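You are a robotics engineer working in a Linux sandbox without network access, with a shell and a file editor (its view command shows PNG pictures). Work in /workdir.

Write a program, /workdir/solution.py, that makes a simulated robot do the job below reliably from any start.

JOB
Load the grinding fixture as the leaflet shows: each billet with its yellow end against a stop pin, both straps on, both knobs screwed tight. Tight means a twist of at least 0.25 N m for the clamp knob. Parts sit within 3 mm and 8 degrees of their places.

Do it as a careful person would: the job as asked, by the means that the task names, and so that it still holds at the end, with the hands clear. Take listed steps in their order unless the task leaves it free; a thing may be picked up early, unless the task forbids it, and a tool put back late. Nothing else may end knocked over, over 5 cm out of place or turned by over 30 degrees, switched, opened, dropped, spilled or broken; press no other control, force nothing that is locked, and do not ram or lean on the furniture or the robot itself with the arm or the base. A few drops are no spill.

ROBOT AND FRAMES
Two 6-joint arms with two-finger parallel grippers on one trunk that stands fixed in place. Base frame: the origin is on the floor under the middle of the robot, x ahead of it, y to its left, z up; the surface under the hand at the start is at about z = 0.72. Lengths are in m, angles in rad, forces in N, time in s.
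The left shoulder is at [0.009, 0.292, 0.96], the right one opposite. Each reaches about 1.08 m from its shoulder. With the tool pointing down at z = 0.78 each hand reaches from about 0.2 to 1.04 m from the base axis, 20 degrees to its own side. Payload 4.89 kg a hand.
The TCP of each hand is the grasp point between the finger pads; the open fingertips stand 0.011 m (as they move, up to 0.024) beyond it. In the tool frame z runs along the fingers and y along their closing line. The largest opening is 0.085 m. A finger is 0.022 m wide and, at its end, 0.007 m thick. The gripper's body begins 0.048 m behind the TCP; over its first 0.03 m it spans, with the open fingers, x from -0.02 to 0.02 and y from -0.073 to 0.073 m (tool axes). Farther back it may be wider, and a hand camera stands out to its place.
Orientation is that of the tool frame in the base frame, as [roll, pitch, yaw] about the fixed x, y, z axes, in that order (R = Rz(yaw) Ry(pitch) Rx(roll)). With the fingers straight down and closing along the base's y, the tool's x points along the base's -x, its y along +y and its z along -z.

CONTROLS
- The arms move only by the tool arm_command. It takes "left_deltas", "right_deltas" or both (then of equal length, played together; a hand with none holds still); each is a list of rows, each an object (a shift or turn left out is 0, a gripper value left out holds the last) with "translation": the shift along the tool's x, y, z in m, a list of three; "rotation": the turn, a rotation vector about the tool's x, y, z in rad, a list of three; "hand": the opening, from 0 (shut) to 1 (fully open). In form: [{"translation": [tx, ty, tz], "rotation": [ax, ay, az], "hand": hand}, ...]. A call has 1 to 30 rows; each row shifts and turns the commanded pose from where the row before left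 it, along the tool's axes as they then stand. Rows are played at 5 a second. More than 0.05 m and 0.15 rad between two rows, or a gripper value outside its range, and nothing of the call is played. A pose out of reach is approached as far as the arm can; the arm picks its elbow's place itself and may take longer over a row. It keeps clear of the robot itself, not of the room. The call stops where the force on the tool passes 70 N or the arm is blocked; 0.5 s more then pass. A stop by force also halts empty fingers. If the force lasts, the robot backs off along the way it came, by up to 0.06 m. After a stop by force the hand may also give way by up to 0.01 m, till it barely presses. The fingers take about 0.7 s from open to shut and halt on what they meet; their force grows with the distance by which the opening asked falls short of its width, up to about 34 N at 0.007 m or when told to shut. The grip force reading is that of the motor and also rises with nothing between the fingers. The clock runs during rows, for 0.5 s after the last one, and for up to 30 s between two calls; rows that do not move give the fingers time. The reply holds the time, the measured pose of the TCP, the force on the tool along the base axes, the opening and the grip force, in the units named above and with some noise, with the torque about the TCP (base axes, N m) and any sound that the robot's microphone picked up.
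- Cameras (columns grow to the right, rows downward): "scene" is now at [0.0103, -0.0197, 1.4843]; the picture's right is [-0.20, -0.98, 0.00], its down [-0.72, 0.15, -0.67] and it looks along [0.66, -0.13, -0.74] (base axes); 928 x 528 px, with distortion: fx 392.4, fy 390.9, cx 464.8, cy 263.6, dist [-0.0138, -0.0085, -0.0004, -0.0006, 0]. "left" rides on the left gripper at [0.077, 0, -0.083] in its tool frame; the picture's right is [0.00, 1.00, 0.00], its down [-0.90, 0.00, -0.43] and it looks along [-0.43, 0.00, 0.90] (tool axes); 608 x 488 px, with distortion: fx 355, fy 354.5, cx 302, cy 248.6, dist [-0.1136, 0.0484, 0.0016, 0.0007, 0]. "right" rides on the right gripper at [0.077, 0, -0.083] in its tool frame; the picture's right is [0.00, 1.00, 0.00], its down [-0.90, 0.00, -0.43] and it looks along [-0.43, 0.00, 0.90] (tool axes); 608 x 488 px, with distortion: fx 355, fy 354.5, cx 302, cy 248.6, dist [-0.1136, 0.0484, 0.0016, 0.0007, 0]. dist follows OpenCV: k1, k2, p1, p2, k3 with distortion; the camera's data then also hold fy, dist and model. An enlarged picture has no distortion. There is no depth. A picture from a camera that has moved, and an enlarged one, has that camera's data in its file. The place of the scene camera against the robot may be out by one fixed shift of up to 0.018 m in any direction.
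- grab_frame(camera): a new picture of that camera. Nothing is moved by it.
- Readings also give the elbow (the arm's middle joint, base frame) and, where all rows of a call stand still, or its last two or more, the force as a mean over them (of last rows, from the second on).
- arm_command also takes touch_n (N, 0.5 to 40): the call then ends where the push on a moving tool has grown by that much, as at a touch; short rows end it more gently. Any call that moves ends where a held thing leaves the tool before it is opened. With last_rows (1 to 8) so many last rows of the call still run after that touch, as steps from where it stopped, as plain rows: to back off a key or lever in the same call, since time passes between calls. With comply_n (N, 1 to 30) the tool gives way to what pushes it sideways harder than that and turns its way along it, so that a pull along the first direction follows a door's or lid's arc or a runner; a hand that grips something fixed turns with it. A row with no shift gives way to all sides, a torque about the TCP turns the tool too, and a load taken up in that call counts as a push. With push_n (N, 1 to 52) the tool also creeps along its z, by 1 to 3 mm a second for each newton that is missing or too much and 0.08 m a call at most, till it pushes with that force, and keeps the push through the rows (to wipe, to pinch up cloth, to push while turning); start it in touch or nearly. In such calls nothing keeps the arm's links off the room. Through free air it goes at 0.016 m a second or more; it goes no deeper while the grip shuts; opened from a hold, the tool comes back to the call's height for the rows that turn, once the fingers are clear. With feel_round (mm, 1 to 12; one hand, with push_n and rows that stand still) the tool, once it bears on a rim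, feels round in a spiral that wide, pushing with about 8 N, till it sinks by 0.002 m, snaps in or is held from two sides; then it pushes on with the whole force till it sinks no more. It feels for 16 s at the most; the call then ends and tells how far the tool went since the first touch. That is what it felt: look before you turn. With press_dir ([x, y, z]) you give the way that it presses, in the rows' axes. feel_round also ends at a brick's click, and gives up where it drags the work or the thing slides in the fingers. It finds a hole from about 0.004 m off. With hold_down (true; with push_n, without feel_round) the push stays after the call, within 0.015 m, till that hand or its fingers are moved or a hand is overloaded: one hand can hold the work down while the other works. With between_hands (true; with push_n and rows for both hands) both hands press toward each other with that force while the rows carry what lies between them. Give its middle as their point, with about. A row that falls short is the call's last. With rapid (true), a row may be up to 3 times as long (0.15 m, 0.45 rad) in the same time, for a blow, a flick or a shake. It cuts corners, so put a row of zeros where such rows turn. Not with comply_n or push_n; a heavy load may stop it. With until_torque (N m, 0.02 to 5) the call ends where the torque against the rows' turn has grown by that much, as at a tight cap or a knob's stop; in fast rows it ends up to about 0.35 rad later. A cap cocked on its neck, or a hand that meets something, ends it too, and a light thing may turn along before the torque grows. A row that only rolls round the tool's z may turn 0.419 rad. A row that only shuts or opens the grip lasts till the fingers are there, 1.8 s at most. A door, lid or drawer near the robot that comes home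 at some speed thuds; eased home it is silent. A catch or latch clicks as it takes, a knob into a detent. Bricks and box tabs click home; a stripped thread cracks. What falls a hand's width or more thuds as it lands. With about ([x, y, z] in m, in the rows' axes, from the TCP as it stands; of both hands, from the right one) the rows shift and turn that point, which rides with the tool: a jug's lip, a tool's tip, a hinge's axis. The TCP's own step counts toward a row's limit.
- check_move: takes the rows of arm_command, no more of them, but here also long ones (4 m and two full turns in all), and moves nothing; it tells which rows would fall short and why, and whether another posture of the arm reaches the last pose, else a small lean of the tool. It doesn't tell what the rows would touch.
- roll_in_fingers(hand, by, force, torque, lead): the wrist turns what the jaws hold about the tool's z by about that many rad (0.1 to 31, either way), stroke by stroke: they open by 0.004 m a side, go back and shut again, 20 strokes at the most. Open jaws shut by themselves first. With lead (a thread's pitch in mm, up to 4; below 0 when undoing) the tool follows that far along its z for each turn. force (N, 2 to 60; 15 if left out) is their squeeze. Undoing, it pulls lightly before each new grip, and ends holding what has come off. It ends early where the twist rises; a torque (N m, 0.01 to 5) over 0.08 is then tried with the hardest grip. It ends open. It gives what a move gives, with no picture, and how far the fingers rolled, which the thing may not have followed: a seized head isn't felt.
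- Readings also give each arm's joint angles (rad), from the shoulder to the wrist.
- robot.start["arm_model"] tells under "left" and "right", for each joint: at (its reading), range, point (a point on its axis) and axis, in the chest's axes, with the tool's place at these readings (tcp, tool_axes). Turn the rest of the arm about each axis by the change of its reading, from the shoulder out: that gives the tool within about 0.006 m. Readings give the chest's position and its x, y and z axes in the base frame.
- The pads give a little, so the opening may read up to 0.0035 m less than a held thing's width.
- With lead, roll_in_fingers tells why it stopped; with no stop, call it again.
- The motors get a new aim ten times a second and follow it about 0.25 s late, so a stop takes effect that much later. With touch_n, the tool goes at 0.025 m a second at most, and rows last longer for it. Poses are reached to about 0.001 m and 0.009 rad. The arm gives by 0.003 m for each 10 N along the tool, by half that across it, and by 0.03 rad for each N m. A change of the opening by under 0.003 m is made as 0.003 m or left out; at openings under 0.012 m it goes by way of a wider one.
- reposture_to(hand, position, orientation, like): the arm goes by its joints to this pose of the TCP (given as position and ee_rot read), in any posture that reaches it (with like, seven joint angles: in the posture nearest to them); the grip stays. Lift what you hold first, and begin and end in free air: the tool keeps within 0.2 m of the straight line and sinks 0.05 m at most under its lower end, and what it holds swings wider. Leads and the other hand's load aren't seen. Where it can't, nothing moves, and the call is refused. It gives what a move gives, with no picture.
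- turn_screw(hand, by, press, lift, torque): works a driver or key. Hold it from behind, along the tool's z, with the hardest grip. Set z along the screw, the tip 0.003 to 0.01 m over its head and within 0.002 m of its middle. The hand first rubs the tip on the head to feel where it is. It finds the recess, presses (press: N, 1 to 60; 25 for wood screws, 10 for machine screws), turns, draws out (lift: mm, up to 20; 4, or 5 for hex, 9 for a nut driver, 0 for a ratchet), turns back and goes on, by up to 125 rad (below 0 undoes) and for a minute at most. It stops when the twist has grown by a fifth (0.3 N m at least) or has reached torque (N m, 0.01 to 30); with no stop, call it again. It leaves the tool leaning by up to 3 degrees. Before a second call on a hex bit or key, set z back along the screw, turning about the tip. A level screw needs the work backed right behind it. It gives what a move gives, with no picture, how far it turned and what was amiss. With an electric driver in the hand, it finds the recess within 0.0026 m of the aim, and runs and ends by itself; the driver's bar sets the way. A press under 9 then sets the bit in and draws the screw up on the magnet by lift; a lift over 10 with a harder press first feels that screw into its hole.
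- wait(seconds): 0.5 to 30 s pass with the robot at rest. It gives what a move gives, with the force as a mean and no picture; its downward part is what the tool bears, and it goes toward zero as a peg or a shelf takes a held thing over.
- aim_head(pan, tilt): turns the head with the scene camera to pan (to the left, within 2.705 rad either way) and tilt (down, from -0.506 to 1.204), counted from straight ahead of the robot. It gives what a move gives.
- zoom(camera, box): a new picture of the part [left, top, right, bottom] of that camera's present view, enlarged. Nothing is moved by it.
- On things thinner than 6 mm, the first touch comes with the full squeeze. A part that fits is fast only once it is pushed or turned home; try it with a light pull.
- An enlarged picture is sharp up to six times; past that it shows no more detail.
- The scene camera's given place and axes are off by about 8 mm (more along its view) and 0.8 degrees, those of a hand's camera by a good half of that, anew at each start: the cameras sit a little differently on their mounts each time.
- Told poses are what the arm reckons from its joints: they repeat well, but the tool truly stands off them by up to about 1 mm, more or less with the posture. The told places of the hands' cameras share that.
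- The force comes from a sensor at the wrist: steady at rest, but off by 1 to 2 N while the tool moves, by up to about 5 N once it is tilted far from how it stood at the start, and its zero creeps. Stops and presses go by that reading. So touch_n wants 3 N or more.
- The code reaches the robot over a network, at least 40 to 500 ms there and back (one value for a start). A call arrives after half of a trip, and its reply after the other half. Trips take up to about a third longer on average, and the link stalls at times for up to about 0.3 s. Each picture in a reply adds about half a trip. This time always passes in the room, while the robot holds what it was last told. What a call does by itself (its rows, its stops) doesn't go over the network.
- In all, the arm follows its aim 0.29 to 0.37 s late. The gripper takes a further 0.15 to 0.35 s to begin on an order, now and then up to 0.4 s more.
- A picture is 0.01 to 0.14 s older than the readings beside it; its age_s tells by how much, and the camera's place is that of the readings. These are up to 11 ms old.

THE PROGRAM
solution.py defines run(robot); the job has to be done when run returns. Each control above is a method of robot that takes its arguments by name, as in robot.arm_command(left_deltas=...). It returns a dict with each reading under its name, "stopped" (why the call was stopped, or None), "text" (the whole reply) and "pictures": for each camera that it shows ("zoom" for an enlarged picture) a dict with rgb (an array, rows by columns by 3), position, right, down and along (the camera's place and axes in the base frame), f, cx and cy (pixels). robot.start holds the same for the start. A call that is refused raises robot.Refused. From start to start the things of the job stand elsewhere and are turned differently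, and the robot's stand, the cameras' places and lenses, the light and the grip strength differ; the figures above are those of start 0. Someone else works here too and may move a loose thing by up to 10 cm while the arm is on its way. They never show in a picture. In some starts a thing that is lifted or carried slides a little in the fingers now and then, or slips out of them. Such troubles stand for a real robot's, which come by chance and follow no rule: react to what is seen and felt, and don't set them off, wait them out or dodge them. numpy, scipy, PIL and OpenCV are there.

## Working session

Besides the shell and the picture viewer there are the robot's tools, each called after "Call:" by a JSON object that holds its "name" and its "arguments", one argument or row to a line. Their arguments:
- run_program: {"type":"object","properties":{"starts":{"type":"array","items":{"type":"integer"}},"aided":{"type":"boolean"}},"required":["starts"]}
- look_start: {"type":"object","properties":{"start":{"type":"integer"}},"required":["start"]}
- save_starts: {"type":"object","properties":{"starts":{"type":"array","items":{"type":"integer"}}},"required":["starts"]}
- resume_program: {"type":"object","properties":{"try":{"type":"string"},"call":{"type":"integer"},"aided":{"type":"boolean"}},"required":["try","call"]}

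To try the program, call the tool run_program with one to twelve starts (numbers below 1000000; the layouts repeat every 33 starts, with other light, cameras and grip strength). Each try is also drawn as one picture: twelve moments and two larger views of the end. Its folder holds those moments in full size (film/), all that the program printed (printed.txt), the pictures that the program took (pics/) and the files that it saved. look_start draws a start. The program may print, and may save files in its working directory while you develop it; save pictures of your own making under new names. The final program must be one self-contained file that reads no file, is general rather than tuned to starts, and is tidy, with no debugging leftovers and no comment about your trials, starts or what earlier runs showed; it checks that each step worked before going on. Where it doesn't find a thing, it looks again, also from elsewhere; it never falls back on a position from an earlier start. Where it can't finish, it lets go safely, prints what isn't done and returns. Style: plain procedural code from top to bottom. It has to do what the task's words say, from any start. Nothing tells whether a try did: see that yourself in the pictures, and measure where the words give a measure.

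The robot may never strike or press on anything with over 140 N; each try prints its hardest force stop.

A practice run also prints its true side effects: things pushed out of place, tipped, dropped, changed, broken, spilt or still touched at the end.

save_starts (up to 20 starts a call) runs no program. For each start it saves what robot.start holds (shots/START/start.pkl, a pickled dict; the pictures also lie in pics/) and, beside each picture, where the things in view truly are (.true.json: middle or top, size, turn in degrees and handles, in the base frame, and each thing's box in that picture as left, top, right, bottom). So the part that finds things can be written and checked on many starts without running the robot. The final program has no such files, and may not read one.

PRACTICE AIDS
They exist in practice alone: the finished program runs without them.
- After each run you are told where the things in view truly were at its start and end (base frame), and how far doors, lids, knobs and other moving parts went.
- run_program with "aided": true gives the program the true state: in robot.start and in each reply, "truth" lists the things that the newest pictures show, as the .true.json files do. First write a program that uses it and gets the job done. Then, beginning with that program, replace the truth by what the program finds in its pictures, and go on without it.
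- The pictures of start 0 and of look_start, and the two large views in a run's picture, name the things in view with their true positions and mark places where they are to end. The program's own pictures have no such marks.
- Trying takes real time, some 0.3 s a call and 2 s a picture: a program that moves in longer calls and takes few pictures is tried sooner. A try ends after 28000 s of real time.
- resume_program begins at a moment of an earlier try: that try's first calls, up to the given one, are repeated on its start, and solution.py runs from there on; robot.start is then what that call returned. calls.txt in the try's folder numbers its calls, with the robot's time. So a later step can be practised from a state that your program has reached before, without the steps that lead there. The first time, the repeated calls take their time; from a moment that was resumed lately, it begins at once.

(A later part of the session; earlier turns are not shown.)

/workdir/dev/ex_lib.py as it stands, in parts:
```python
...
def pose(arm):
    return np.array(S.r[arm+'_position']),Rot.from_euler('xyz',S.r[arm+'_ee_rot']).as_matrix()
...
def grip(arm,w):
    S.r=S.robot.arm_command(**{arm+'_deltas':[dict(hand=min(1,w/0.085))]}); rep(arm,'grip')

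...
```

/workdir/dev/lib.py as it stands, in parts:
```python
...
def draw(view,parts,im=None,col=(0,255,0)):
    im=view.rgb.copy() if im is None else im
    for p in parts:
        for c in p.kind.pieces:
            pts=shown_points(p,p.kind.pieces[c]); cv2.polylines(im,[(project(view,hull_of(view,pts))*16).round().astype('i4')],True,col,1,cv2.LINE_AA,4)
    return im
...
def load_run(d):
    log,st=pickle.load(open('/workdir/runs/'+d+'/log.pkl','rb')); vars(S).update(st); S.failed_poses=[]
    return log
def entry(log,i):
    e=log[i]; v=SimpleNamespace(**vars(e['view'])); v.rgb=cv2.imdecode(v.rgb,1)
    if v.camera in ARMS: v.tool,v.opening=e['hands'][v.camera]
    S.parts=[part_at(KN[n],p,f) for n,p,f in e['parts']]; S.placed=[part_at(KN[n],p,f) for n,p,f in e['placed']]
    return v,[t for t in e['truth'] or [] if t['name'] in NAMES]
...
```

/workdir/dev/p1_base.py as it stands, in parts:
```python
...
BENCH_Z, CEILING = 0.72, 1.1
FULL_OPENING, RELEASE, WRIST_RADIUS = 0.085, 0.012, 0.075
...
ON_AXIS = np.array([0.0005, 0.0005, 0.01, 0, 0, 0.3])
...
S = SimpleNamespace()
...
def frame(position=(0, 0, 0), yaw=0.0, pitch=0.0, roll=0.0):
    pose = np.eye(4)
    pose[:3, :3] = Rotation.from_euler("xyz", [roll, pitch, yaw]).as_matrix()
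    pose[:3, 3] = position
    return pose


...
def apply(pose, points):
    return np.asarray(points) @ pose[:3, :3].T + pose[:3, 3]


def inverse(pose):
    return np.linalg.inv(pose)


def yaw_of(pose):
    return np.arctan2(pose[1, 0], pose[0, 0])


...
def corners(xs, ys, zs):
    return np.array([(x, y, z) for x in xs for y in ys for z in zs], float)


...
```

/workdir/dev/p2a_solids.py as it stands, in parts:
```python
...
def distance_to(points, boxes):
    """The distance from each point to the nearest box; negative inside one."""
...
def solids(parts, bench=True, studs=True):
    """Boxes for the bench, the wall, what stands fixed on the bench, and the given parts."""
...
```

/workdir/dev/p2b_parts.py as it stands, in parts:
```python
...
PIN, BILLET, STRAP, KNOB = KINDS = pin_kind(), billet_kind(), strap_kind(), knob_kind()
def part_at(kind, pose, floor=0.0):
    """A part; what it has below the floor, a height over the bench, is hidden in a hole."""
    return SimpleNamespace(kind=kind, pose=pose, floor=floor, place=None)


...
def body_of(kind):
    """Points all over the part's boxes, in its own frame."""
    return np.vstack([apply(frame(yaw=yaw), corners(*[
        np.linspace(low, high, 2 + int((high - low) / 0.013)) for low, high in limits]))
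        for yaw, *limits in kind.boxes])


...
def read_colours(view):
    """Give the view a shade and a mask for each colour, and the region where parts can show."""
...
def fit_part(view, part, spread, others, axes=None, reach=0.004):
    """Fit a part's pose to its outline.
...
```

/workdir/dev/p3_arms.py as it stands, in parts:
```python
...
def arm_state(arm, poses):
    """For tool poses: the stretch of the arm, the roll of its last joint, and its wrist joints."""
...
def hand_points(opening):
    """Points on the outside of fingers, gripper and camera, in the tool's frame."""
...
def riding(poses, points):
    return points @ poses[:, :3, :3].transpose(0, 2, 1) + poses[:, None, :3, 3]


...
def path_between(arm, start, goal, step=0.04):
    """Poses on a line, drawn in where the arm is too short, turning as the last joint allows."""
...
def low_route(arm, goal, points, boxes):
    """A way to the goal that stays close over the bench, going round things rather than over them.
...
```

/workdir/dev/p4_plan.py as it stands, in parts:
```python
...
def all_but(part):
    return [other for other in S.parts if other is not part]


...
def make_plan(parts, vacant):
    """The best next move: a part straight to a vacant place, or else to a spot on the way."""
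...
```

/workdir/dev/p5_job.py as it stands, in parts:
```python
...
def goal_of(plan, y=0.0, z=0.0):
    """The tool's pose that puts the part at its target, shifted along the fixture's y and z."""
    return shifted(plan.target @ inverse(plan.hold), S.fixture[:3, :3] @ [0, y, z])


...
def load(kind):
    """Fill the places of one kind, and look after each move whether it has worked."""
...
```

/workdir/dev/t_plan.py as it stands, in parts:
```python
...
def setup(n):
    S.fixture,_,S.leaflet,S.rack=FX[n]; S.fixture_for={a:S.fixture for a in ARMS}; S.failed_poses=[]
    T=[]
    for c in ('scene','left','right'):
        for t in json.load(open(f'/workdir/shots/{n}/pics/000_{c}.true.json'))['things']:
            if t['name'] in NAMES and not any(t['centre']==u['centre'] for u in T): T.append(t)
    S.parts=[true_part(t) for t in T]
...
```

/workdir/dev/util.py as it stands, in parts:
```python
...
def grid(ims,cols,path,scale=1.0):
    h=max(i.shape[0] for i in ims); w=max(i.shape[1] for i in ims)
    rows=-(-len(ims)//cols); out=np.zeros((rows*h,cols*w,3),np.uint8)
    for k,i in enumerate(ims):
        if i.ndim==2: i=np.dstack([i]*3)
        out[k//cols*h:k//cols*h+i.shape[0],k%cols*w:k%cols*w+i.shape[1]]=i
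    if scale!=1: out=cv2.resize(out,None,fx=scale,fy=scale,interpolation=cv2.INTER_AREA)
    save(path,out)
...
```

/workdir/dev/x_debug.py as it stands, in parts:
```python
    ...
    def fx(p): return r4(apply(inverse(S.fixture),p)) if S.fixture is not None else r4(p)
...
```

```bash
cd /workdir/dev && cat t_plan.py lib.py x_debug.py ed.py build.sh util.py; cat t_place.py; ls; ls ../runs | tail -30
```

```text
exec(open('/workdir/dev/lib.py').read())
import json
FX=pickle.load(open('fix.pkl','rb'))
def setup(n):
    S.fixture,_,S.leaflet,S.rack=FX[n]; S.fixture_for={a:S.fixture for a in ARMS}; S.failed_poses=[]
    T=[]
    for c in ('scene','left','right'):
        for t in json.load(open(f'/workdir/shots/{n}/pics/000_{c}.true.json'))['things']:
            if t['name'] in NAMES and not any(t['centre']==u['centre'] for u in T): T.append(t)
    S.parts=[true_part(t) for t in T]
def tilt(p): return np.degrees(np.arctan2(p[:3,2]@np.r_[p[:2,0]/np.linalg.norm(p[:2,0]),0],-p[2,2]))
def simulate(verbose=True):
    out=[];tm=0
    for kind in KINDS:
        loose=[p for p in S.parts if p.kind is kind]; vacant=list(range(len(kind.places)))
        for _ in range(10):
            if not vacant or not loose: break
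            t=time.time(); p=make_plan(loose,vacant); tm=max(tm,time.time()-t)
            if p is None:
                out.append('NONE %s %s'%(kind.name,[apply(inverse(S.fixture),q.pose[:3,3])[:2].round(2) for q in loose]))
                q=loose.pop(); q.pose=S.fixture@kind.places[vacant.pop()]; continue
            out.append('%s%s%s:%.0f(%.1f)'%(kind.name[-3],p.arm[0].upper(),'s' if p.place is None else p.place,tilt(p.pick),p.cost))
            p.part.pose=p.target
            if p.place is not None: vacant.remove(p.place); loose=[q for q in loose if q is not p.part]
    return out,tm
if __name__=='__main__':
  for n in range(20):
    setup(n); out,tm=simulate()
    print(n,len(S.parts),'%.0f'%np.degrees(yaw_of(S.fixture)),'%.1fs'%tm,*out,flush=True)
import sys,glob,pickle,time; sys.path.insert(0,'/workdir/dev')
import util
for _f in sorted(glob.glob('/workdir/dev/p[0-9]*.py')): exec(compile(open(_f).read(),_f,'exec'))
np.set_printoptions(precision=4,suppress=True,linewidth=160)
NAMES={'stop pin':PIN,'short billet':BILLET,'clamp strap':STRAP,'clamp knob':KNOB}
def true_part(t):
    k=NAMES[t['name']]; P=frame(t['centre'],np.radians(t['yaw'])+(np.pi/6 if k is KNOB else 0))
    if t['tilt']>45: P=P@frame(pitch=np.pi/2)
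    return part_at(k,P)
def draw(view,parts,im=None,col=(0,255,0)):
    im=view.rgb.copy() if im is None else im
    for p in parts:
        for c in p.kind.pieces:
            pts=shown_points(p,p.kind.pieces[c]); cv2.polylines(im,[(project(view,hull_of(view,pts))*16).round().astype('i4')],True,col,1,cv2.LINE_AA,4)
    return im
def load_log(d):
    log,st=pickle.load(open(d+'/log.pkl','rb')); vars(S).update(st)
    for k,v,t,h in log:
        if v.camera in ARMS: v.tool,v.opening=h[v.camera]
    return log
def yaw_err(p,q):
    per={id(PIN):np.pi,id(BILLET):2*np.pi,id(STRAP):np.pi,id(KNOB):np.pi/3}[id(p.kind)]
    if p.kind is PIN: return 0.0
    d=yaw_of(p.pose)-yaw_of(q.pose); return np.degrees((d+per/2)%per-per/2)
KN={k.name:k for k in KINDS}
def load_run(d):
    log,st=pickle.load(open('/workdir/runs/'+d+'/log.pkl','rb')); vars(S).update(st); S.failed_poses=[]
    return log
def entry(log,i):
    e=log[i]; v=SimpleNamespace(**vars(e['view'])); v.rgb=cv2.imdecode(v.rgb,1)
    if v.camera in ARMS: v.tool,v.opening=e['hands'][v.camera]
    S.parts=[part_at(KN[n],p,f) for n,p,f in e['parts']]; S.placed=[part_at(KN[n],p,f) for n,p,f in e['placed']]
    return v,[t for t in e['truth'] or [] if t['name'] in NAMES]
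def fx(p): return apply(inverse(S.fixture),p)


import pickle,time,os
_run=run; MAX_TROUBLES=6
def run(robot):
    t0=time.time(); log=[]; tr=open('trace.txt','w')
    def T(*a): print('%7.1f'%S.reply['time_s'],*a,file=tr,flush=True)
    def r4(x): return np.round(np.asarray(x,float),4).tolist()
    def fx(p): return r4(apply(inverse(S.fixture),p)) if S.fixture is not None else r4(p)
    NM={'stop pin':'stop pin','short billet':'billet','clamp strap':'strap','clamp knob':'knob'}
    ctx=['']; cnt=[0]; last=[None]
    class R:
        Refused=robot.Refused
        start=robot.start
        def __getattr__(s,n):
            f=getattr(robot,n)
            def g(**k):
                r=f(**k); cnt[0]+=1
                if n=='zoom':
                    v=view_of(k['camera'],r['pictures']['zoom']); rgb=v.rgb; v.rgb=cv2.imencode('.png',rgb)[1]
                    last[0]=r.get('truth')
                    log.append(dict(k=k,view=v,truth=r.get('truth'),hands={a:(tool_pose(a),width_of(a)) for a in ARMS},ctx=ctx[0],call=cnt[0],t=S.reply['time_s'],
                        parts=[(p.kind.name,p.pose,p.floor) for p in S.parts],placed=[(p.kind.name,p.pose,p.floor) for p in S.placed],extra=ctx[1:]))
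                    T('  #%d zoom[%d]'%(cnt[0],len(log)-1),k['camera'],ctx[0])
                elif n!='aim_head':
                    a=k.get('hand') or [x for x in ARMS if x+'_deltas' in k][0]
                    extra=[l for l in r['text'].split('\n') if l and not l.startswith(('left','right','chest','head','time','stopped','truth'))]
                    T('  #%d'%cnt[0],n[:4],a[0],len(k.get(a+'_deltas',[])),{x:y for x,y in k.items() if x in('touch_n','push_n','by')} or '',fx(r[a+'_position']),'F',r[a+'_ft_force'],'w',r[a+'_width'],(r['stopped'] or '')[:110],str(extra)[:200] if extra else '')
                return r
            return g
    def true_near(part):
        c=[t for t in (last[0] or []) if NM.get(t['name'])==part.kind.name]
        if not c: return ''
        t=min(c,key=lambda t:np.linalg.norm(np.array(t['centre'])-part.pose[:3,3]))
        return 'err %s yaw %s/%.0f tilt %s/%.0f'%(np.round((part.pose[:3,3]-t['centre'])*1000,1).tolist(),t['yaw'],np.degrees(yaw_of(part.pose)),t['tilt'],np.degrees(np.arccos(min(1,abs(part.pose[2,2])))))
    def dp(p): return 'None' if p is None else '%s %s z%.2f sh %.2f fill %.2f %s'%(p.kind.name,fx(p.pose[:3,3]),p.pose[2,2],getattr(p,'share',0),getattr(p,'fill',0),true_near(p))
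    def wrap(name,after=None,before=None):
        f=globals()[name]
        def g(*a,**k):
            old=ctx[:]; ctx[:]=[name]+(before(*a) or [] if before else [])
            try: r=f(*a,**k)
            except Trouble as e: T('TROUBLE in',name,e); raise
            finally: ctx[:]=old
            if after: after(r,*a)
            return r
        globals()[name]=g
    def dplan(p,*a):
        T('PLAN',None if p is None else (p.arm,p.part.kind.name,fx(p.part.pose[:3,3]),'->',p.place,fx(p.target[:3,3]),'cost %.1f'%p.cost,'tilt %.0f'%np.degrees(np.arccos(min(1,-p.pick[2,2]))),'skew %.0f'%np.degrees(angle_between(p.grip.pose,p.grip.settled)),'open %.3f'%p.grip.opening,'stretch %.3f'%arm_state(p.arm,p.pick).stretch))
    wrap('make_plan',dplan)
    wrap('survey',lambda r,k:T('SURVEY',k.name,'filled',[p.place for p in known(k) if p.place is not None],'parts',len(S.parts),*['\n           %s '%p.place+dp(p) for p in known(k)]))
    wrap('measure',lambda r,a,p:T('  measure',dp(r),'moved %.4f'%distance_between(r.pose,p.pose)),lambda a,p:[p.kind.name,p.pose])
    wrap('measure_hold',lambda r,p:T('  hold',r,dp(part_at(p.part.kind,tool_pose(p.arm)@p.hold)),'sh %.2f'%lastfit[0].share,'vs hold',r4((p.hold-ctx_hold[0])[:3,3]),'%.1f deg'%np.degrees(angle_between(p.hold,ctx_hold[0]))),
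         lambda p:(ctx_hold.__setitem__(0,p.hold),[p.part.kind.name,p.hold,p.part.pose,p.grip.width])[1])
    ctx_hold=[None]; lastfit=[None]; _fp=fit_part
    def fp(*a,**k):
        lastfit[0]=_fp(*a,**k); return lastfit[0]
    globals()['fit_part']=fp
    wrap('lower',lambda r,p,*a:T('  lower',r,r4(offset_of(p))))
    wrap('slide_to_pin',lambda r,p:T('  slid',r4(offset_of(p))))
    wrap('search',lambda r,k:T('SEARCH done'))
    wrap('set_up',lambda r:T('SETUP',r4(S.fixture[:3,3]),r4(S.fixture_for['left'][:3,3]),r4([yaw_of(S.fixture),yaw_of(S.fixture_for['left'])])))
    for n in ('reach_for','carry','put_in_place','screw_down','let_go','tighten','set_aside'): wrap(n)
    class Enough(Exception): pass
    nt=[0]; import builtins
    def pr(*a):
        T('PRINT',*a); nt[0]+=1
        if nt[0]<4 or not a[0].startswith('Trying'): builtins.print(*a)
        if nt[0]>MAX_TROUBLES and a[0].startswith('Trying'): raise Enough()
    globals()['print']=lambda *a,**k: builtins.print(*a,**k) if k else pr(*a)
    try: _run(R())
    except Enough: pass
    finally:
        pickle.dump((log,{k:v for k,v in vars(S).items() if k in('fixture','fixture_for','mount','leaflet','rack','overview')}),open('log.pkl','wb'))
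        builtins.print('end sim %.0f real %.0f calls %d'%(S.reply['time_s'],time.time()-t0,cnt[0]))
def sub(f,a,b):
    s=open(f).read(); assert s.count(a)==1,(f,a,s.count(a)); open(f,'w').write(s.replace(a,b))
def cut(f,a,b,new):
    s=open(f).read(); i=s.index(a); j=s.index(b,i) if b else len(s); open(f,'w').write(s[:i]+new+s[j:])
#!/bin/sh
cd /workdir/dev; cat p[0-9]*.py $1 > /workdir/solution.py; python -m pyflakes /workdir/solution.py 2>/dev/null; python -c "import ast;ast.parse(open('/workdir/solution.py').read())"; wc -l /workdir/solution.py
import json,glob,pickle,numpy as np,cv2
def load(path):
    p=json.load(open(path.replace('.png','.json')))
    p={k:(np.array(v) if isinstance(v,list) else v) for k,v in p.items()}
    p['rgb']=cv2.imread(path)[:,:,::-1].copy()
    return p
def save(path,rgb): cv2.imwrite(path,np.ascontiguousarray(rgb[:,:,::-1]))
def grid(ims,cols,path,scale=1.0):
    h=max(i.shape[0] for i in ims); w=max(i.shape[1] for i in ims)
    rows=-(-len(ims)//cols); out=np.zeros((rows*h,cols*w,3),np.uint8)
    for k,i in enumerate(ims):
        if i.ndim==2: i=np.dstack([i]*3)
        out[k//cols*h:k//cols*h+i.shape[0],k%cols*w:k%cols*w+i.shape[1]]=i
    if scale!=1: out=cv2.resize(out,None,fx=scale,fy=scale,interpolation=cv2.INTER_AREA)
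    save(path,out)
def ray(p,u,v):
    K=np.array([[p['f'],0,p['cx']],[0,p.get('fy',p['f']),p['cy']],[0,0,1]])
    n=cv2.undistortPoints(np.array([[[u,v]]],float),K,np.array(p.get('dist',np.zeros(5)),float)).ravel()
    return n[0]*p['right']+n[1]*p['down']+p['along']
def onz(p,u,v,z):
    d=ray(p,u,v); return p['position']+d*(z-p['position'][2])/d[2]
from lib import *
import collections
res=collections.defaultdict(list)
runs=sys.argv[1:] or ['013_start%d'%s for s in (0,2,4,9,12,19)]
for run in runs:
    log=load_run(run); idx=[i for i,e in enumerate(log) if e['ctx']=='survey'][::2]
    idx+=[i for i,e in enumerate(log) if e['ctx']=='search'][:6]
    seenstates=set()
    for i in idx:
        v,tr=entry(log,i); n=len(S.placed); kind=KINDS[0 if n<4 else 1 if n<8 else 2 if n<10 else 3]
        offs=[]
        for place,home in enumerate(kind.places):
            home=S.fixture@home
            d=[np.linalg.norm((np.array(t['centre'])-home[:3,3])*[1,1,.3]) for t in tr if NAMES[t['name']] is kind]
            offs.append(min(d+[1]))
        key=(kind.name,tuple(o<0.006 for o in offs),v.camera,i if v.camera!='scene' else 0)
        if key in seenstates: continue
        seenstates.add(key)
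        read_colours(v)
        for place,home in enumerate(kind.places):
            home=S.fixture@home
            if not in_picture(v,project(v,home[:3,3]),30): continue
            slack = int(0.008 * pixels_per_metre(v, home[:3, 3]))
            score, m = match(v, v.masks, part_at(kind, home, kind.floor), slack)
            others = S.placed + [part_at(kind, S.fixture @ pose) for pose in kind.places if pose is not kind.places[place]]
            if kind in (PIN,KNOB): p=fit_part(v, part_at(kind, home, kind.floor), ON_AXIS, others, reach=0.008)
            else: p=max((fit_part(v,part_at(kind,home@frame([0,y,0])),RESTING,others) for y in (0,-0.007)),key=lambda p:p.share+p.fill)
            off=(inverse(home)@p.pose)[:3,3]
            res[kind.name,v.camera!='scene',offs[place]<0.006].append((score,p.share,p.fill,*(off*1000),int(run[9:]),i,place))
for k in sorted(res):
    a=np.array(res[k]); print(k,len(a)); print('   min',a.min(0)[:6].round(2)); print('   max',a.max(0)[:6].round(2))
    w=a[np.argsort(a[:,2]*(1 if k[2] else -1))[:3]]; print(w.round(2))
build.sh
ed.py
ex1.py
ex2.py
ex3.py
ex4.py
ex5.py
ex6.py
ex7.py
ex_lib.py
fix.pkl
geo.py
lib.py
p1_base.py
p2a_solids.py
p2b_parts.py
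p3_arms.py
p4_plan.py
p5_job.py
t_a.py
t_end.py
t_find.py
t_fix.py
t_hand.py
t_hold.py
t_knob.py
t_moves.py
t_parts.py
t_place.py
t_place_pics.py
t_plan.py
util.py
x_collect.py
x_debug.py
011_start13
011_start15
011_start19
011_start2
011_start4
011_start9
012_start0
012_start12
012_start19
012_start2
012_start4
012_start9
013_start0
013_start12
013_start19
013_start2
013_start4
013_start9
014_start0
014_start1
014_start10
014_start11
014_start13
014_start2
014_start3
014_start4
014_start5
014_start6
014_start7
014_start8
```

```bash
cd /workdir/dev && cat > t_route.py <<'EOF'
exec(open('/workdir/dev/t_plan.py').read().split("if __name__")[0])
import matplotlib
EOF
python -c "import matplotlib; print(matplotlib.__version__)"; cat > t_route.py <<'EOF'
exec(open('/workdir/dev/t_plan.py').read().split("if __name__")[0])
def top(n,paths):
    im=np.full((420,760,3),255,np.uint8)
    def px(p): q=fx(p); return np.c_[(q[:,0]+0.48)*800,(0.27-q[:,1])*800].round().astype('i4')
    for into,half in solids(S0,bench=False)[1:]:
        c=apply(inverse(into),corners(*[(-h,h) for h in half])); cv2.polylines(im,[cv2.convexHull(px(c))],True,(0,0,0),1)
    for k,pp in paths:
        col=[(200,160,0),(90,90,90),(0,0,255),(255,0,0)][k]
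        cv2.polylines(im,[px(pp)],False,col,1,cv2.LINE_AA)
    return im
ims=[]
for n in map(int,sys.argv[1:]):
    setup(n); S0=[part_at(p.kind,p.pose) for p in S.parts]; paths=[]
    for kind in KINDS:
        lo=[p for p in S.parts if p.kind is kind]; vacant=list(range(len(kind.places)))
        for _ in range(10):
            if not vacant or not lo: break
            p=make_plan(lo,vacant)
            if p is None: print('none'); break
            S.aim={p.arm:p.pick}
            goal=goal_of(p,z=0.02) if p.place is None else goal_of(p,-0.08 if kind is BILLET else 0,kind.entry+0.014)
            pts=np.vstack([hand_points(p.grip.width), apply(p.hold, body_of(kind))]); bx=solids(all_but(p.part))
            t=time.time(); r=low_route(p.arm,goal,pts,bx); dt=time.time()-t
            full=[q for a,b in zip([p.pick]+list(r),r) for q in path_between(p.arm,a,b,0.016)]
            fine=np.array([q for a,b in zip([p.pick]+list(r),r) for q in path_between(p.arm,a,b,0.004)])
            room=distance_to(riding(fine,pts),bx).min(axis=1); away=(np.linalg.norm(fine[:,:2,3]-p.pick[:2,3],axis=1)>0.004)&(np.linalg.norm(fine[:,:2,3]-goal[:2,3],axis=1)>0.004)
            wr=distance_to(arm_state(p.arm,fine).wrist,bx).min()-WRIST_RADIUS
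            low=riding(fine,apply(p.hold,body_of(kind)))[:,:,2].min(axis=1)-BENCH_Z
            st=arm_state(p.arm,fine)
            print(n,kind.name[-6:],p.arm[0],p.place,'t %.2f'%dt,'rows',len(full),'room %.1f'%(1000*room[away].min() if away.any() else 99),'wrist %.0f'%(1000*wr),'low mean %.0f max %.0f'%(1000*low.mean(),1000*low.max()),'stretch %.3f..%.3f roll %.2f'%(st.stretch.min(),st.stretch.max(),np.abs(st.roll).max()),flush=True)
            paths.append((kind.step,(fine@p.hold)[:,:3,3]))
            p.part.pose=p.target
            if p.place is not None: vacant.remove(p.place); lo=[q for q in lo if q is not p.part]
    ims.append(top(n,paths))
util.grid(ims,2,'/workdir/dev/routes.png')
EOF
python t_route.py 0 5 8 11
```

```text
0 op pin r 0 t 0.26 rows 28 room 12.0 wrist 111 low mean 19 max 34 stretch 0.535..0.765 roll 0.55
0 op pin r 1 t 0.21 rows 37 room 12.0 wrist 168 low mean 34 max 65 stretch 0.399..0.706 roll 0.59
0 op pin r 2 t 0.17 rows 26 room 12.0 wrist 171 low mean 33 max 40 stretch 0.440..0.645 roll 0.65
0 op pin r 3 t 0.15 rows 14 room 12.0 wrist 169 low mean 30 max 40 stretch 0.500..0.588 roll 0.70
0 billet l 3 t 0.23 rows 29 room 12.0 wrist 162 low mean 20 max 42 stretch 0.658..0.775 roll 0.33
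0 billet l 2 t 0.23 rows 28 room 12.0 wrist 159 low mean 15 max 42 stretch 0.675..0.737 roll 1.15
0 billet l None t 0.17 rows 13 room 12.0 wrist 71 low mean 12 max 20 stretch 0.587..0.797 roll 1.09
0 billet l 1 t 0.18 rows 15 room 12.0 wrist 155 low mean 14 max 42 stretch 0.683..0.717 roll 0.34
0 billet l None t 0.24 rows 25 room 12.0 wrist 32 low mean 12 max 20 stretch 0.757..0.807 roll 2.52
0 billet r 0 t 0.18 rows 13 room 12.0 wrist 135 low mean 15 max 42 stretch 0.649..0.720 roll 1.16
0 strap r 0 t 0.22 rows 30 room 12.0 wrist 160 low mean 51 max 96 stretch 0.415..0.728 roll 0.90
0 strap r 1 t 0.19 rows 21 room 12.0 wrist 179 low mean 55 max 96 stretch 0.415..0.608 roll 0.94
0 knob r 0 t 0.19 rows 23 room 12.0 wrist 138 low mean 43 max 96 stretch 0.553..0.729 roll 0.06
0 knob r 1 t 0.20 rows 24 room 12.0 wrist 156 low mean 42 max 96 stretch 0.395..0.608 roll 0.11
5 op pin r 1 t 0.19 rows 29 room 12.0 wrist 166 low mean 25 max 40 stretch 0.439..0.771 roll 0.40
5 op pin r 2 t 0.15 rows 20 room 12.0 wrist 165 low mean 25 max 40 stretch 0.572..0.705 roll 0.44
5 op pin r 3 t 0.16 rows 19 room 12.0 wrist 171 low mean 31 max 40 stretch 0.492..0.643 roll 0.60
5 op pin l 0 t 0.20 rows 36 room 12.0 wrist 145 low mean 20 max 40 stretch 0.742..0.811 roll 1.04
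5 billet l 3 t 0.26 rows 39 room 12.0 wrist 156 low mean 21 max 44 stretch 0.515..0.740 roll 1.17
5 billet l 2 t 0.20 rows 23 room 12.0 wrist 163 low mean 20 max 42 stretch 0.588..0.723 roll 1.39
5 billet l None t 0.31 rows 18 room 12.0 wrist 172 low mean 12 max 20 stretch 0.767..0.785 roll 2.17
5 billet l 1 t 0.18 rows 18 room 12.0 wrist 157 low mean 16 max 42 stretch 0.610..0.661 roll 0.55
5 billet l None t 0.19 rows 18 room 12.0 wrist 32 low mean 12 max 20 stretch 0.575..0.799 roll 0.37
5 billet l 0 t 0.17 rows 12 room 12.0 wrist 156 low mean 15 max 42 stretch 0.633..0.686 roll 1.54
5 strap r 1 t 0.18 rows 23 room 12.0 wrist 153 low mean 44 max 96 stretch 0.491..0.671 roll 0.41
5 strap r 0 t 0.21 rows 36 room 12.0 wrist 156 low mean 43 max 96 stretch 0.515..0.800 roll 0.46
5 knob l 0 t 0.28 rows 35 room 12.0 wrist 172 low mean 34 max 96 stretch 0.497..0.726 roll 0.13
5 knob l 1 t 0.17 rows 17 room 12.0 wrist 122 low mean 68 max 96 stretch 0.629..0.691 roll 0.31
8 op pin r 1 t 0.18 rows 19 room 12.0 wrist 116 low mean 20 max 40 stretch 0.600..0.741 roll 0.31
8 op pin r 2 t 0.17 rows 18 room 12.0 wrist 151 low mean 21 max 40 stretch 0.558..0.673 roll 0.33
8 op pin r 3 t 0.16 rows 18 room 12.0 wrist 154 low mean 21 max 40 stretch 0.516..0.621 roll 0.36
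8 op pin l 0 t 0.22 rows 32 room 12.0 wrist 145 low mean 17 max 40 stretch 0.666..0.721 roll 1.00
8 billet l 3 t 0.25 rows 31 room 12.0 wrist 156 low mean 16 max 42 stretch 0.431..0.689 roll 0.66
8 billet l 2 t 0.24 rows 32 room 12.0 wrist 174 low mean 16 max 42 stretch 0.431..0.663 roll 0.81
8 billet l None t 0.20 rows 14 room 12.0 wrist 162 low mean 12 max 20 stretch 0.574..0.754 roll 0.44
8 billet l 0 t 0.20 rows 20 room 12.0 wrist 156 low mean 14 max 42 stretch 0.536..0.671 roll 2.45
8 billet l None t 0.25 rows 34 room 12.0 wrist 71 low mean 29 max 93 stretch 0.420..0.774 roll 0.76
8 billet l 1 t 0.18 rows 14 room 12.0 wrist 161 low mean 21 max 42 stretch 0.512..0.564 roll 0.61
8 strap r 0 t 0.19 rows 22 room 12.0 wrist 147 low mean 66 max 96 stretch 0.487..0.673 roll 0.27
8 strap l None t 0.20 rows 21 room 12.0 wrist 101 low mean 32 max 38 stretch 0.588..0.722 roll 1.33
8 strap r 1 t 0.18 rows 19 room 12.0 wrist 153 low mean 55 max 96 stretch 0.541..0.644 roll 0.33
8 knob r 0 t 0.24 rows 33 room 12.0 wrist 156 low mean 40 max 96 stretch 0.485..0.775 roll 0.14
8 knob l 1 t 0.19 rows 19 room 12.0 wrist 115 low mean 68 max 96 stretch 0.538..0.592 roll 0.13
11 op pin r 3 t 0.15 rows 16 room 12.0 wrist 171 low mean 32 max 40 stretch 0.606..0.721 roll 0.39
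11 op pin r 2 t 0.18 rows 23 room 12.0 wrist 161 low mean 40 max 60 stretch 0.563..0.784 roll 0.36
11 op pin l 0 t 0.19 rows 31 room 12.0 wrist 145 low mean 19 max 40 stretch 0.729..0.812 roll 0.94
11 op pin l 1 t 0.22 rows 33 room 12.0 wrist 146 low mean 23 max 40 stretch 0.719..0.797 roll 1.00
11 billet l 3 t 0.25 rows 32 room 12.0 wrist 152 low mean 17 max 42 stretch 0.563..0.774 roll 1.23
11 billet l 2 t 0.21 rows 17 room 12.0 wrist 156 low mean 14 max 42 stretch 0.584..0.600 roll 2.05
11 billet l 1 t 0.24 rows 25 room 12.0 wrist 163 low mean 13 max 42 stretch 0.542..0.751 roll 0.73
11 billet l None t 0.19 rows 15 room 12.0 wrist 71 low mean 12 max 20 stretch 0.588..0.800 roll 0.77
11 billet l 0 t 0.22 rows 20 room 12.0 wrist 156 low mean 14 max 42 stretch 0.647..0.770 roll 2.40
11 strap r 1 t 0.18 rows 16 room 12.0 wrist 170 low mean 66 max 96 stretch 0.593..0.752 roll 0.34
11 strap l 0 t 0.20 rows 27 room 12.0 wrist 154 low mean 52 max 96 stretch 0.554..0.731 roll 1.36
11 knob l 1 t 0.21 rows 22 room 12.0 wrist 152 low mean 47 max 96 stretch 0.483..0.681 roll 0.07
11 knob l 0 t 0.20 rows 23 room 12.0 wrist 149 low mean 43 max 96 stretch 0.525..0.731 roll 0.10Traceback (most recent call last):
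  File "<string>", line 1, in <module>
    import matplotlib; print(matplotlib.__version__)
    ^^^^^^^^^^^^^^^^^
ModuleNotFoundError: No module named 'matplotlib'
```

View /workdir/dev/routes.png

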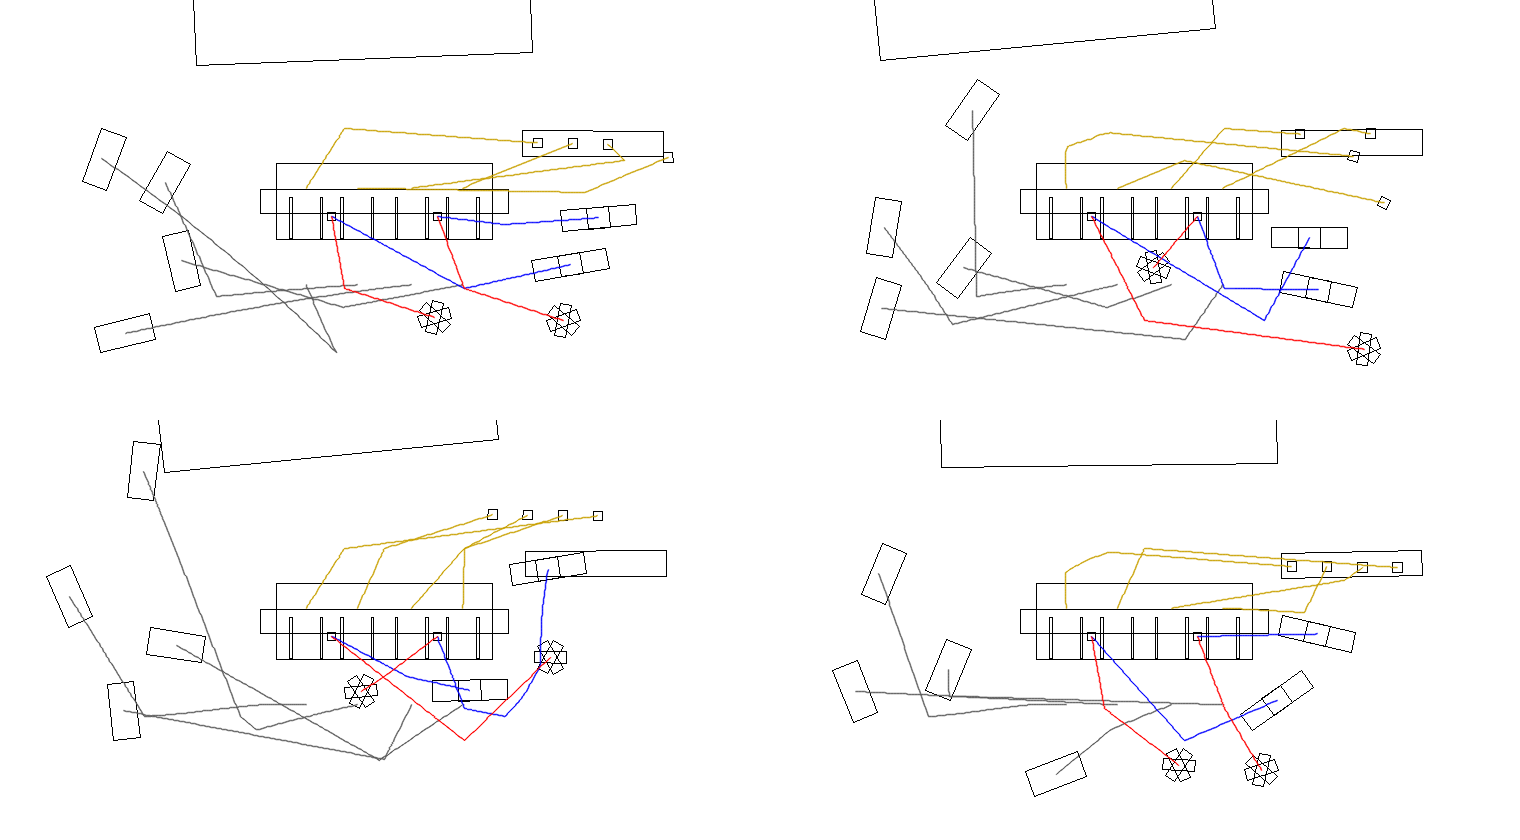

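```bash
cd /workdir/dev && cat > t_rack.py <<'EOF'
from lib import *
import json
for s in (0,1,2,3,4,5,6,7,8,10,11,13):
    log=load_run('014_start%d'%s)
    e=[e for e in log if e['ctx']=='survey'][1]
    names=set(t['name'] for t in e['truth'])
    pins=np.array([t['centre'] for t in e['truth'] if t['name']=='stop pin'])
    print(s,'rack',fx(S.rack[:3,3])[:2],'yaw %.1f'%np.degrees(yaw_of(inverse(S.fixture)@S.rack)),'pins in rack frame',apply(inverse(S.rack),pins)[:,:2].round(3).tolist(), 'leaf',fx(S.leaflet[:3,3])[:2])
print(names)
EOF
python t_rack.py; sed -n 1,200p ../runs/014_start8/printed.txt | cut -c1-260 | tail -30
```

```text
0 rack [0.26  0.091] yaw 0.3 pins in rack frame [[-0.064, -0.002], [-0.021, -0.003], [0.023, -0.004], [0.099, -0.019]] leaf [-0.03    0.1979]
1 rack [0.261 0.089] yaw 1.7 pins in rack frame [[-0.069, 0.004], [-0.025, 0.003], [0.02, 0.002], [0.064, 0.001]] leaf [-0.132  0.143]
2 rack [0.258 0.091] yaw 0.3 pins in rack frame [[-0.065, 0.0], [-0.021, -0.0], [0.024, -0.001], [0.133, 0.075]] leaf [0.027 0.231]
3 rack [0.258 0.091] yaw 0.3 pins in rack frame [[-0.063, -0.001], [-0.019, -0.001], [0.025, -0.001], [0.069, -0.002]] leaf [-0.128  0.214]
4 rack [0.26  0.091] yaw 0.3 pins in rack frame [[-0.066, 0.001], [-0.009, -0.029], [0.023, -0.0], [0.067, -0.001]] leaf [0.0099 0.1608]
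5 rack [0.258 0.091] yaw 0.3 pins in rack frame [[-0.064, -0.0], [0.002, -0.028], [0.024, -0.0], [0.04, -0.087]] leaf [-0.12   0.218]
6 rack [0.258 0.091] yaw 0.3 pins in rack frame [[-0.148, 0.034], [-0.004, -0.025], [0.023, 0.001], [0.035, 0.085]] leaf [-0.091  0.218]
7 rack [0.262 0.091] yaw 0.3 pins in rack frame [[-0.068, 0.0], [-0.024, 0.0], [0.02, 0.0], [0.064, 0.0]] leaf [0.0462 0.2282]
8 rack [0.26  0.091] yaw -0.0 pins in rack frame [[-0.067, 0.0], [-0.023, 0.0], [0.021, 0.001], [0.065, 0.001]] leaf [-0.0741  0.2228]
10 rack [0.258 0.091] yaw 0.3 pins in rack frame [[-0.065, 0.001], [-0.021, 0.001], [0.023, 0.0], [0.067, 0.0]] leaf [-0.0399  0.235 ]
11 rack [0.259 0.091] yaw 0.9 pins in rack frame [[-0.066, 0.003], [-0.022, 0.003], [0.022, 0.002], [0.066, 0.002]] leaf [-0.044  0.215]
13 rack [0.261 0.091] yaw 0.3 pins in rack frame [[-0.073, -0.045], [-0.012, -0.035], [0.021, -0.003], [0.089, 0.074]] leaf [0.0539 0.1626]
{'short billet', 'clamp strap', 'stop pin', 'clamp knob'}
Trying again: a billet is no longer where it was
Trying again: a billet is no longer where it was
Trying again: a billet is no longer where it was
end sim 1040 real 1273 calls 387
```

```bash
cd /workdir/dev && cat > t_fx.py <<'EOF'
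from lib import *
FX=pickle.load(open('fix.pkl','rb'))
import os
for n in range(20):
    for r in ('014','013','012','011'):
        d='%s_start%d'%(r,n)
        if os.path.exists('../runs/'+d+'/log.pkl'):
            try: load_run(d)
            except Exception as e: print(d,e); continue
            print(n,d,np.round(FX[n][0][:3,3]-S.fixture[:3,3],3))
            FX[n]=(S.fixture,FX[n][1],S.leaflet,S.rack); break
pickle.dump(FX,open('fix.pkl','wb'))
EOF
python t_fx.py; sed -i 's/p=max((fit_part(v,part_at(kind,home@frame(\[0,y,0\])),RESTING,others) for y in (0,-0.007)),key=lambda p:p.share+p.fill)/p=max((fit_part(v,part_at(kind,home@frame([0,y,0])),RESTING,others) for y in (0,-0.007,-0.014)),key=evidence)/; s/append((score,p.share,p.fill,/append((p.share,p.fill,evidence(p),/' t_place.py; time python t_place.py 014_start{0,1,2,3,4,5,6,7,8,10,11,13}
```

```text
0 014_start0 [-0.008  0.001 -0.   ]
1 014_start1 [-0.017 -0.002  0.   ]
2 014_start2 [ 0.  0. -0.]
3 014_start3 [-0.008 -0.022  0.001]
4 014_start4 [ 0.  0. -0.]
5 014_start5 [-0.008  0.009  0.   ]
6 014_start6 [-0.  0.  0.]
7 014_start7 [0.019 0.001 0.001]
8 014_start8 [-0.087  0.002 -0.   ]
9 013_start9 [-0. -0. -0.]
10 014_start10 [-0.023  0.011  0.001]
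11 014_start11 [-0.005 -0.009  0.001]
12 013_start12 [ 0.  0. -0.]
13 014_start13 [ 0.  0. -0.]
15 011_start15 [0. 0. 0.]
19 013_start19 [ 0. -0. -0.]
('billet', False, np.False_) 120
   min [  0.17   0.08   0.18  -6.58 -13.26   0.  ]
   max [0.5  0.49 0.46 4.96 4.68 0.  ]
[[ 0.46  0.45  0.46  4.95 -2.15  0.   10.   37.    0.  ]
 [ 0.49  0.41  0.45 -3.83  0.44  0.   10.   33.    1.  ]
 [ 0.44  0.47  0.45  4.92 -2.27  0.   10.   33.    0.  ]]
('billet', False, np.True_) 120
   min [ 0.51  0.76  0.72 -1.25 -1.17  0.  ]
   max [0.93 0.99 0.95 1.3  1.39 0.  ]
[[ 0.51  0.92  0.72 -0.79  1.36  0.   11.   56.    1.  ]
 [ 0.56  0.92  0.74 -0.77  1.35  0.   11.   48.    1.  ]
 [ 0.54  0.95  0.75 -0.95  1.01  0.    4.   57.    1.  ]]
('billet', True, np.False_) 1
   min [ 0.24  0.03  0.14 -3.67 -1.56  0.  ]
   max [ 0.24  0.03  0.14 -3.67 -1.56  0.  ]
[[ 0.24  0.03  0.14 -3.67 -1.56  0.    8.   57.    2.  ]]
('billet', True, np.True_) 3
   min [ 0.96  0.96  0.96 -1.01  0.38  0.  ]
   max [0.98 0.98 0.98 0.13 0.58 0.  ]
[[ 0.96  0.96  0.96  0.13  0.38  0.    8.   57.    1.  ]
 [ 0.98  0.97  0.98 -1.01  0.39  0.    8.   57.    0.  ]
 [ 0.98  0.98  0.98 -0.71  0.58  0.    8.   57.    3.  ]]
('knob', False, np.False_) 36
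   min [  0.05   0.     0.03  -0.12  -0.22 -17.97]
   max [ 0.3   0.01  0.15  0.13  0.15 10.82]
[[  0.3    0.01   0.15   0.13   0.15 -11.7    4.    69.     0.  ]
 [  0.27   0.01   0.14   0.07   0.06 -10.8   10.    65.     0.  ]
 [  0.24   0.01   0.12   0.09   0.09 -10.76  10.    61.     0.  ]]
('knob', False, np.True_) 32
   min [  0.38   0.82   0.6   -0.08  -0.13 -10.85]
   max [ 1.    1.    1.    0.11  0.08 -3.86]
[[  0.38   0.82   0.6   -0.05  -0.07 -10.82   2.    73.     1.  ]
 [  0.38   0.82   0.6   -0.05  -0.07 -10.85   2.    77.     1.  ]
 [  0.75   0.99   0.87   0.07  -0.    -9.96  10.    65.     1.  ]]
('knob', True, np.False_) 5
   min [ 0.04  0.    0.02 -0.08 -0.2  -8.86]
   max [ 0.25  0.01  0.13  0.07  0.14 12.77]
[[ 0.25  0.01  0.13 -0.08 -0.2  -4.8   8.   96.    0.  ]
 [ 0.17  0.01  0.09 -0.03 -0.09 12.77  8.   94.    0.  ]
 [ 0.16  0.    0.08 -0.    0.14 -8.86  8.   98.    0.  ]]
('knob', True, np.True_) 5
   min [  0.46   0.96   0.71  -0.55  -0.27 -11.27]
   max [ 0.89  1.    0.94  0.38  0.35 -7.72]
[[  0.46   0.96   0.71  -0.13   0.04 -11.27   8.    97.     1.  ]
 [  0.7    0.98   0.84  -0.55  -0.27 -10.6    8.    96.     1.  ]
 [  0.84   0.99   0.92  -0.14   0.2   -8.77   8.    94.     1.  ]]
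('stop pin', False, np.False_) 120
   min [ 0.    0.    0.   -0.01 -0.    0.  ]
   max [0.05 0.   0.03 0.   0.02 6.96]
[[ 0.05  0.    0.03 -0.    0.01  5.58  3.   27.    0.  ]
 [ 0.03  0.    0.02 -0.01  0.01  6.02  3.   15.    0.  ]
 [ 0.03  0.    0.02 -0.    0.02  6.12  3.   23.    0.  ]]
('stop pin', False, np.True_) 120
   min [ 0.93  0.93  0.95 -0.38 -0.38 -0.5 ]
   max [1.   1.   1.   0.37 0.37 1.4 ]
[[ 0.93  0.97  0.95 -0.26 -0.34 -0.1   8.   31.    0.  ]
 [ 0.95  0.98  0.96  0.05  0.08  0.36  8.   27.    1.  ]
 [ 1.    0.93  0.97 -0.02 -0.02  0.63  5.   31.    2.  ]]
('strap', False, np.False_) 36
   min [  0.15   0.     0.08  -5.94 -13.97   0.  ]
   max [ 0.36  0.02  0.18  7.6  -5.58  0.  ]
[[  0.36   0.01   0.18   3.18 -11.39   0.     3.    59.     0.  ]
 [  0.34   0.02   0.18   1.1  -13.73   0.     7.    51.     1.  ]
 [  0.34   0.01   0.18   4.24 -13.97   0.     7.    51.     0.  ]]
('strap', False, np.True_) 36
   min [ 0.83  0.96  0.91 -1.44 -0.38  0.  ]
   max [0.91 1.   0.95 1.17 1.45 0.  ]
[[ 0.84  0.98  0.91  0.77  0.62  0.   11.   66.    1.  ]
 [ 0.83  0.99  0.91  0.9  -0.14  0.   10.   55.    1.  ]
 [ 0.84  0.98  0.91  0.61  0.53  0.   11.   62.    1.  ]]
('strap', True, np.False_) 4
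   min [ 0.28  0.01  0.14 -0.61 -3.27  0.  ]
   max [ 0.4   0.01  0.2   2.54 -0.63  0.  ]
[[ 0.4   0.01  0.2  -0.61 -1.23  0.    5.   67.    1.  ]
 [ 0.29  0.01  0.15  0.24 -3.27  0.    5.   66.    1.  ]
 [ 0.29  0.01  0.15 -0.   -0.63  0.    5.   67.    0.  ]]
real	1m9.756s
user	1m9.806s
sys	0m0.140s
```

```bash
cd /workdir/dev && cat > t_a.py <<'EOF'
from lib import *
ims=[]
for run,i in (('014_start2',73),('014_start8',97)):
    log=load_run(run); v,tr=entry(log,i); read_colours(v); im=v.rgb.copy()
    for place in (0,1):
        home=S.fixture@KNOB.places[place]
        for yaw in (0,np.pi/9,2*np.pi/9):
            p=fit_part(v,part_at(KNOB,home@frame(yaw=yaw)),ON_AXIS,S.placed,reach=0.008); print(run,place,yaw,p.share,p.fill,fx(p.pose[:3,3]))
            if yaw==0: draw(v,[p],im)
    ims.append(im)
util.grid(ims,2,'a.png')
EOF
python t_a.py
```

```text
014_start2 0 0 0.18 0.0052427184466019424 [-0.066   0.      0.0998]
014_start2 0 0.3490658503988659 0.05 0.0014563106796116507 [-0.066   0.      0.0829]
014_start2 0 0.6981317007977318 0.18 0.0052427184466019424 [-0.066   0.      0.0999]
014_start2 1 0 0.38 0.8187800787970845 [ 0.0659 -0.0001  0.0782]
014_start2 1 0.3490658503988659 0.97 0.999126213592233 [ 0.066  -0.0001  0.0793]
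014_start2 1 0.6981317007977318 0.96 0.9988349514563105 [ 0.0661 -0.      0.0793]
014_start8 0 0 0.04 0.0011650485436893203 [-0.0659 -0.0001  0.0844]
014_start8 0 0.3490658503988659 0.06 0.0017475728155339806 [-0.066  -0.      0.0886]
014_start8 0 0.6981317007977318 0.04 0.0011650485436893203 [-0.066   0.      0.0888]
014_start8 1 0 0.46 0.9582761445554713 [0.0659 0.     0.0777]
014_start8 1 0.3490658503988659 0.55 0.9837479200177979 [ 0.0658 -0.0002  0.078 ]
014_start8 1 0.6981317007977318 0.54 0.9786285595523503 [ 0.0658 -0.0002  0.0778]
```

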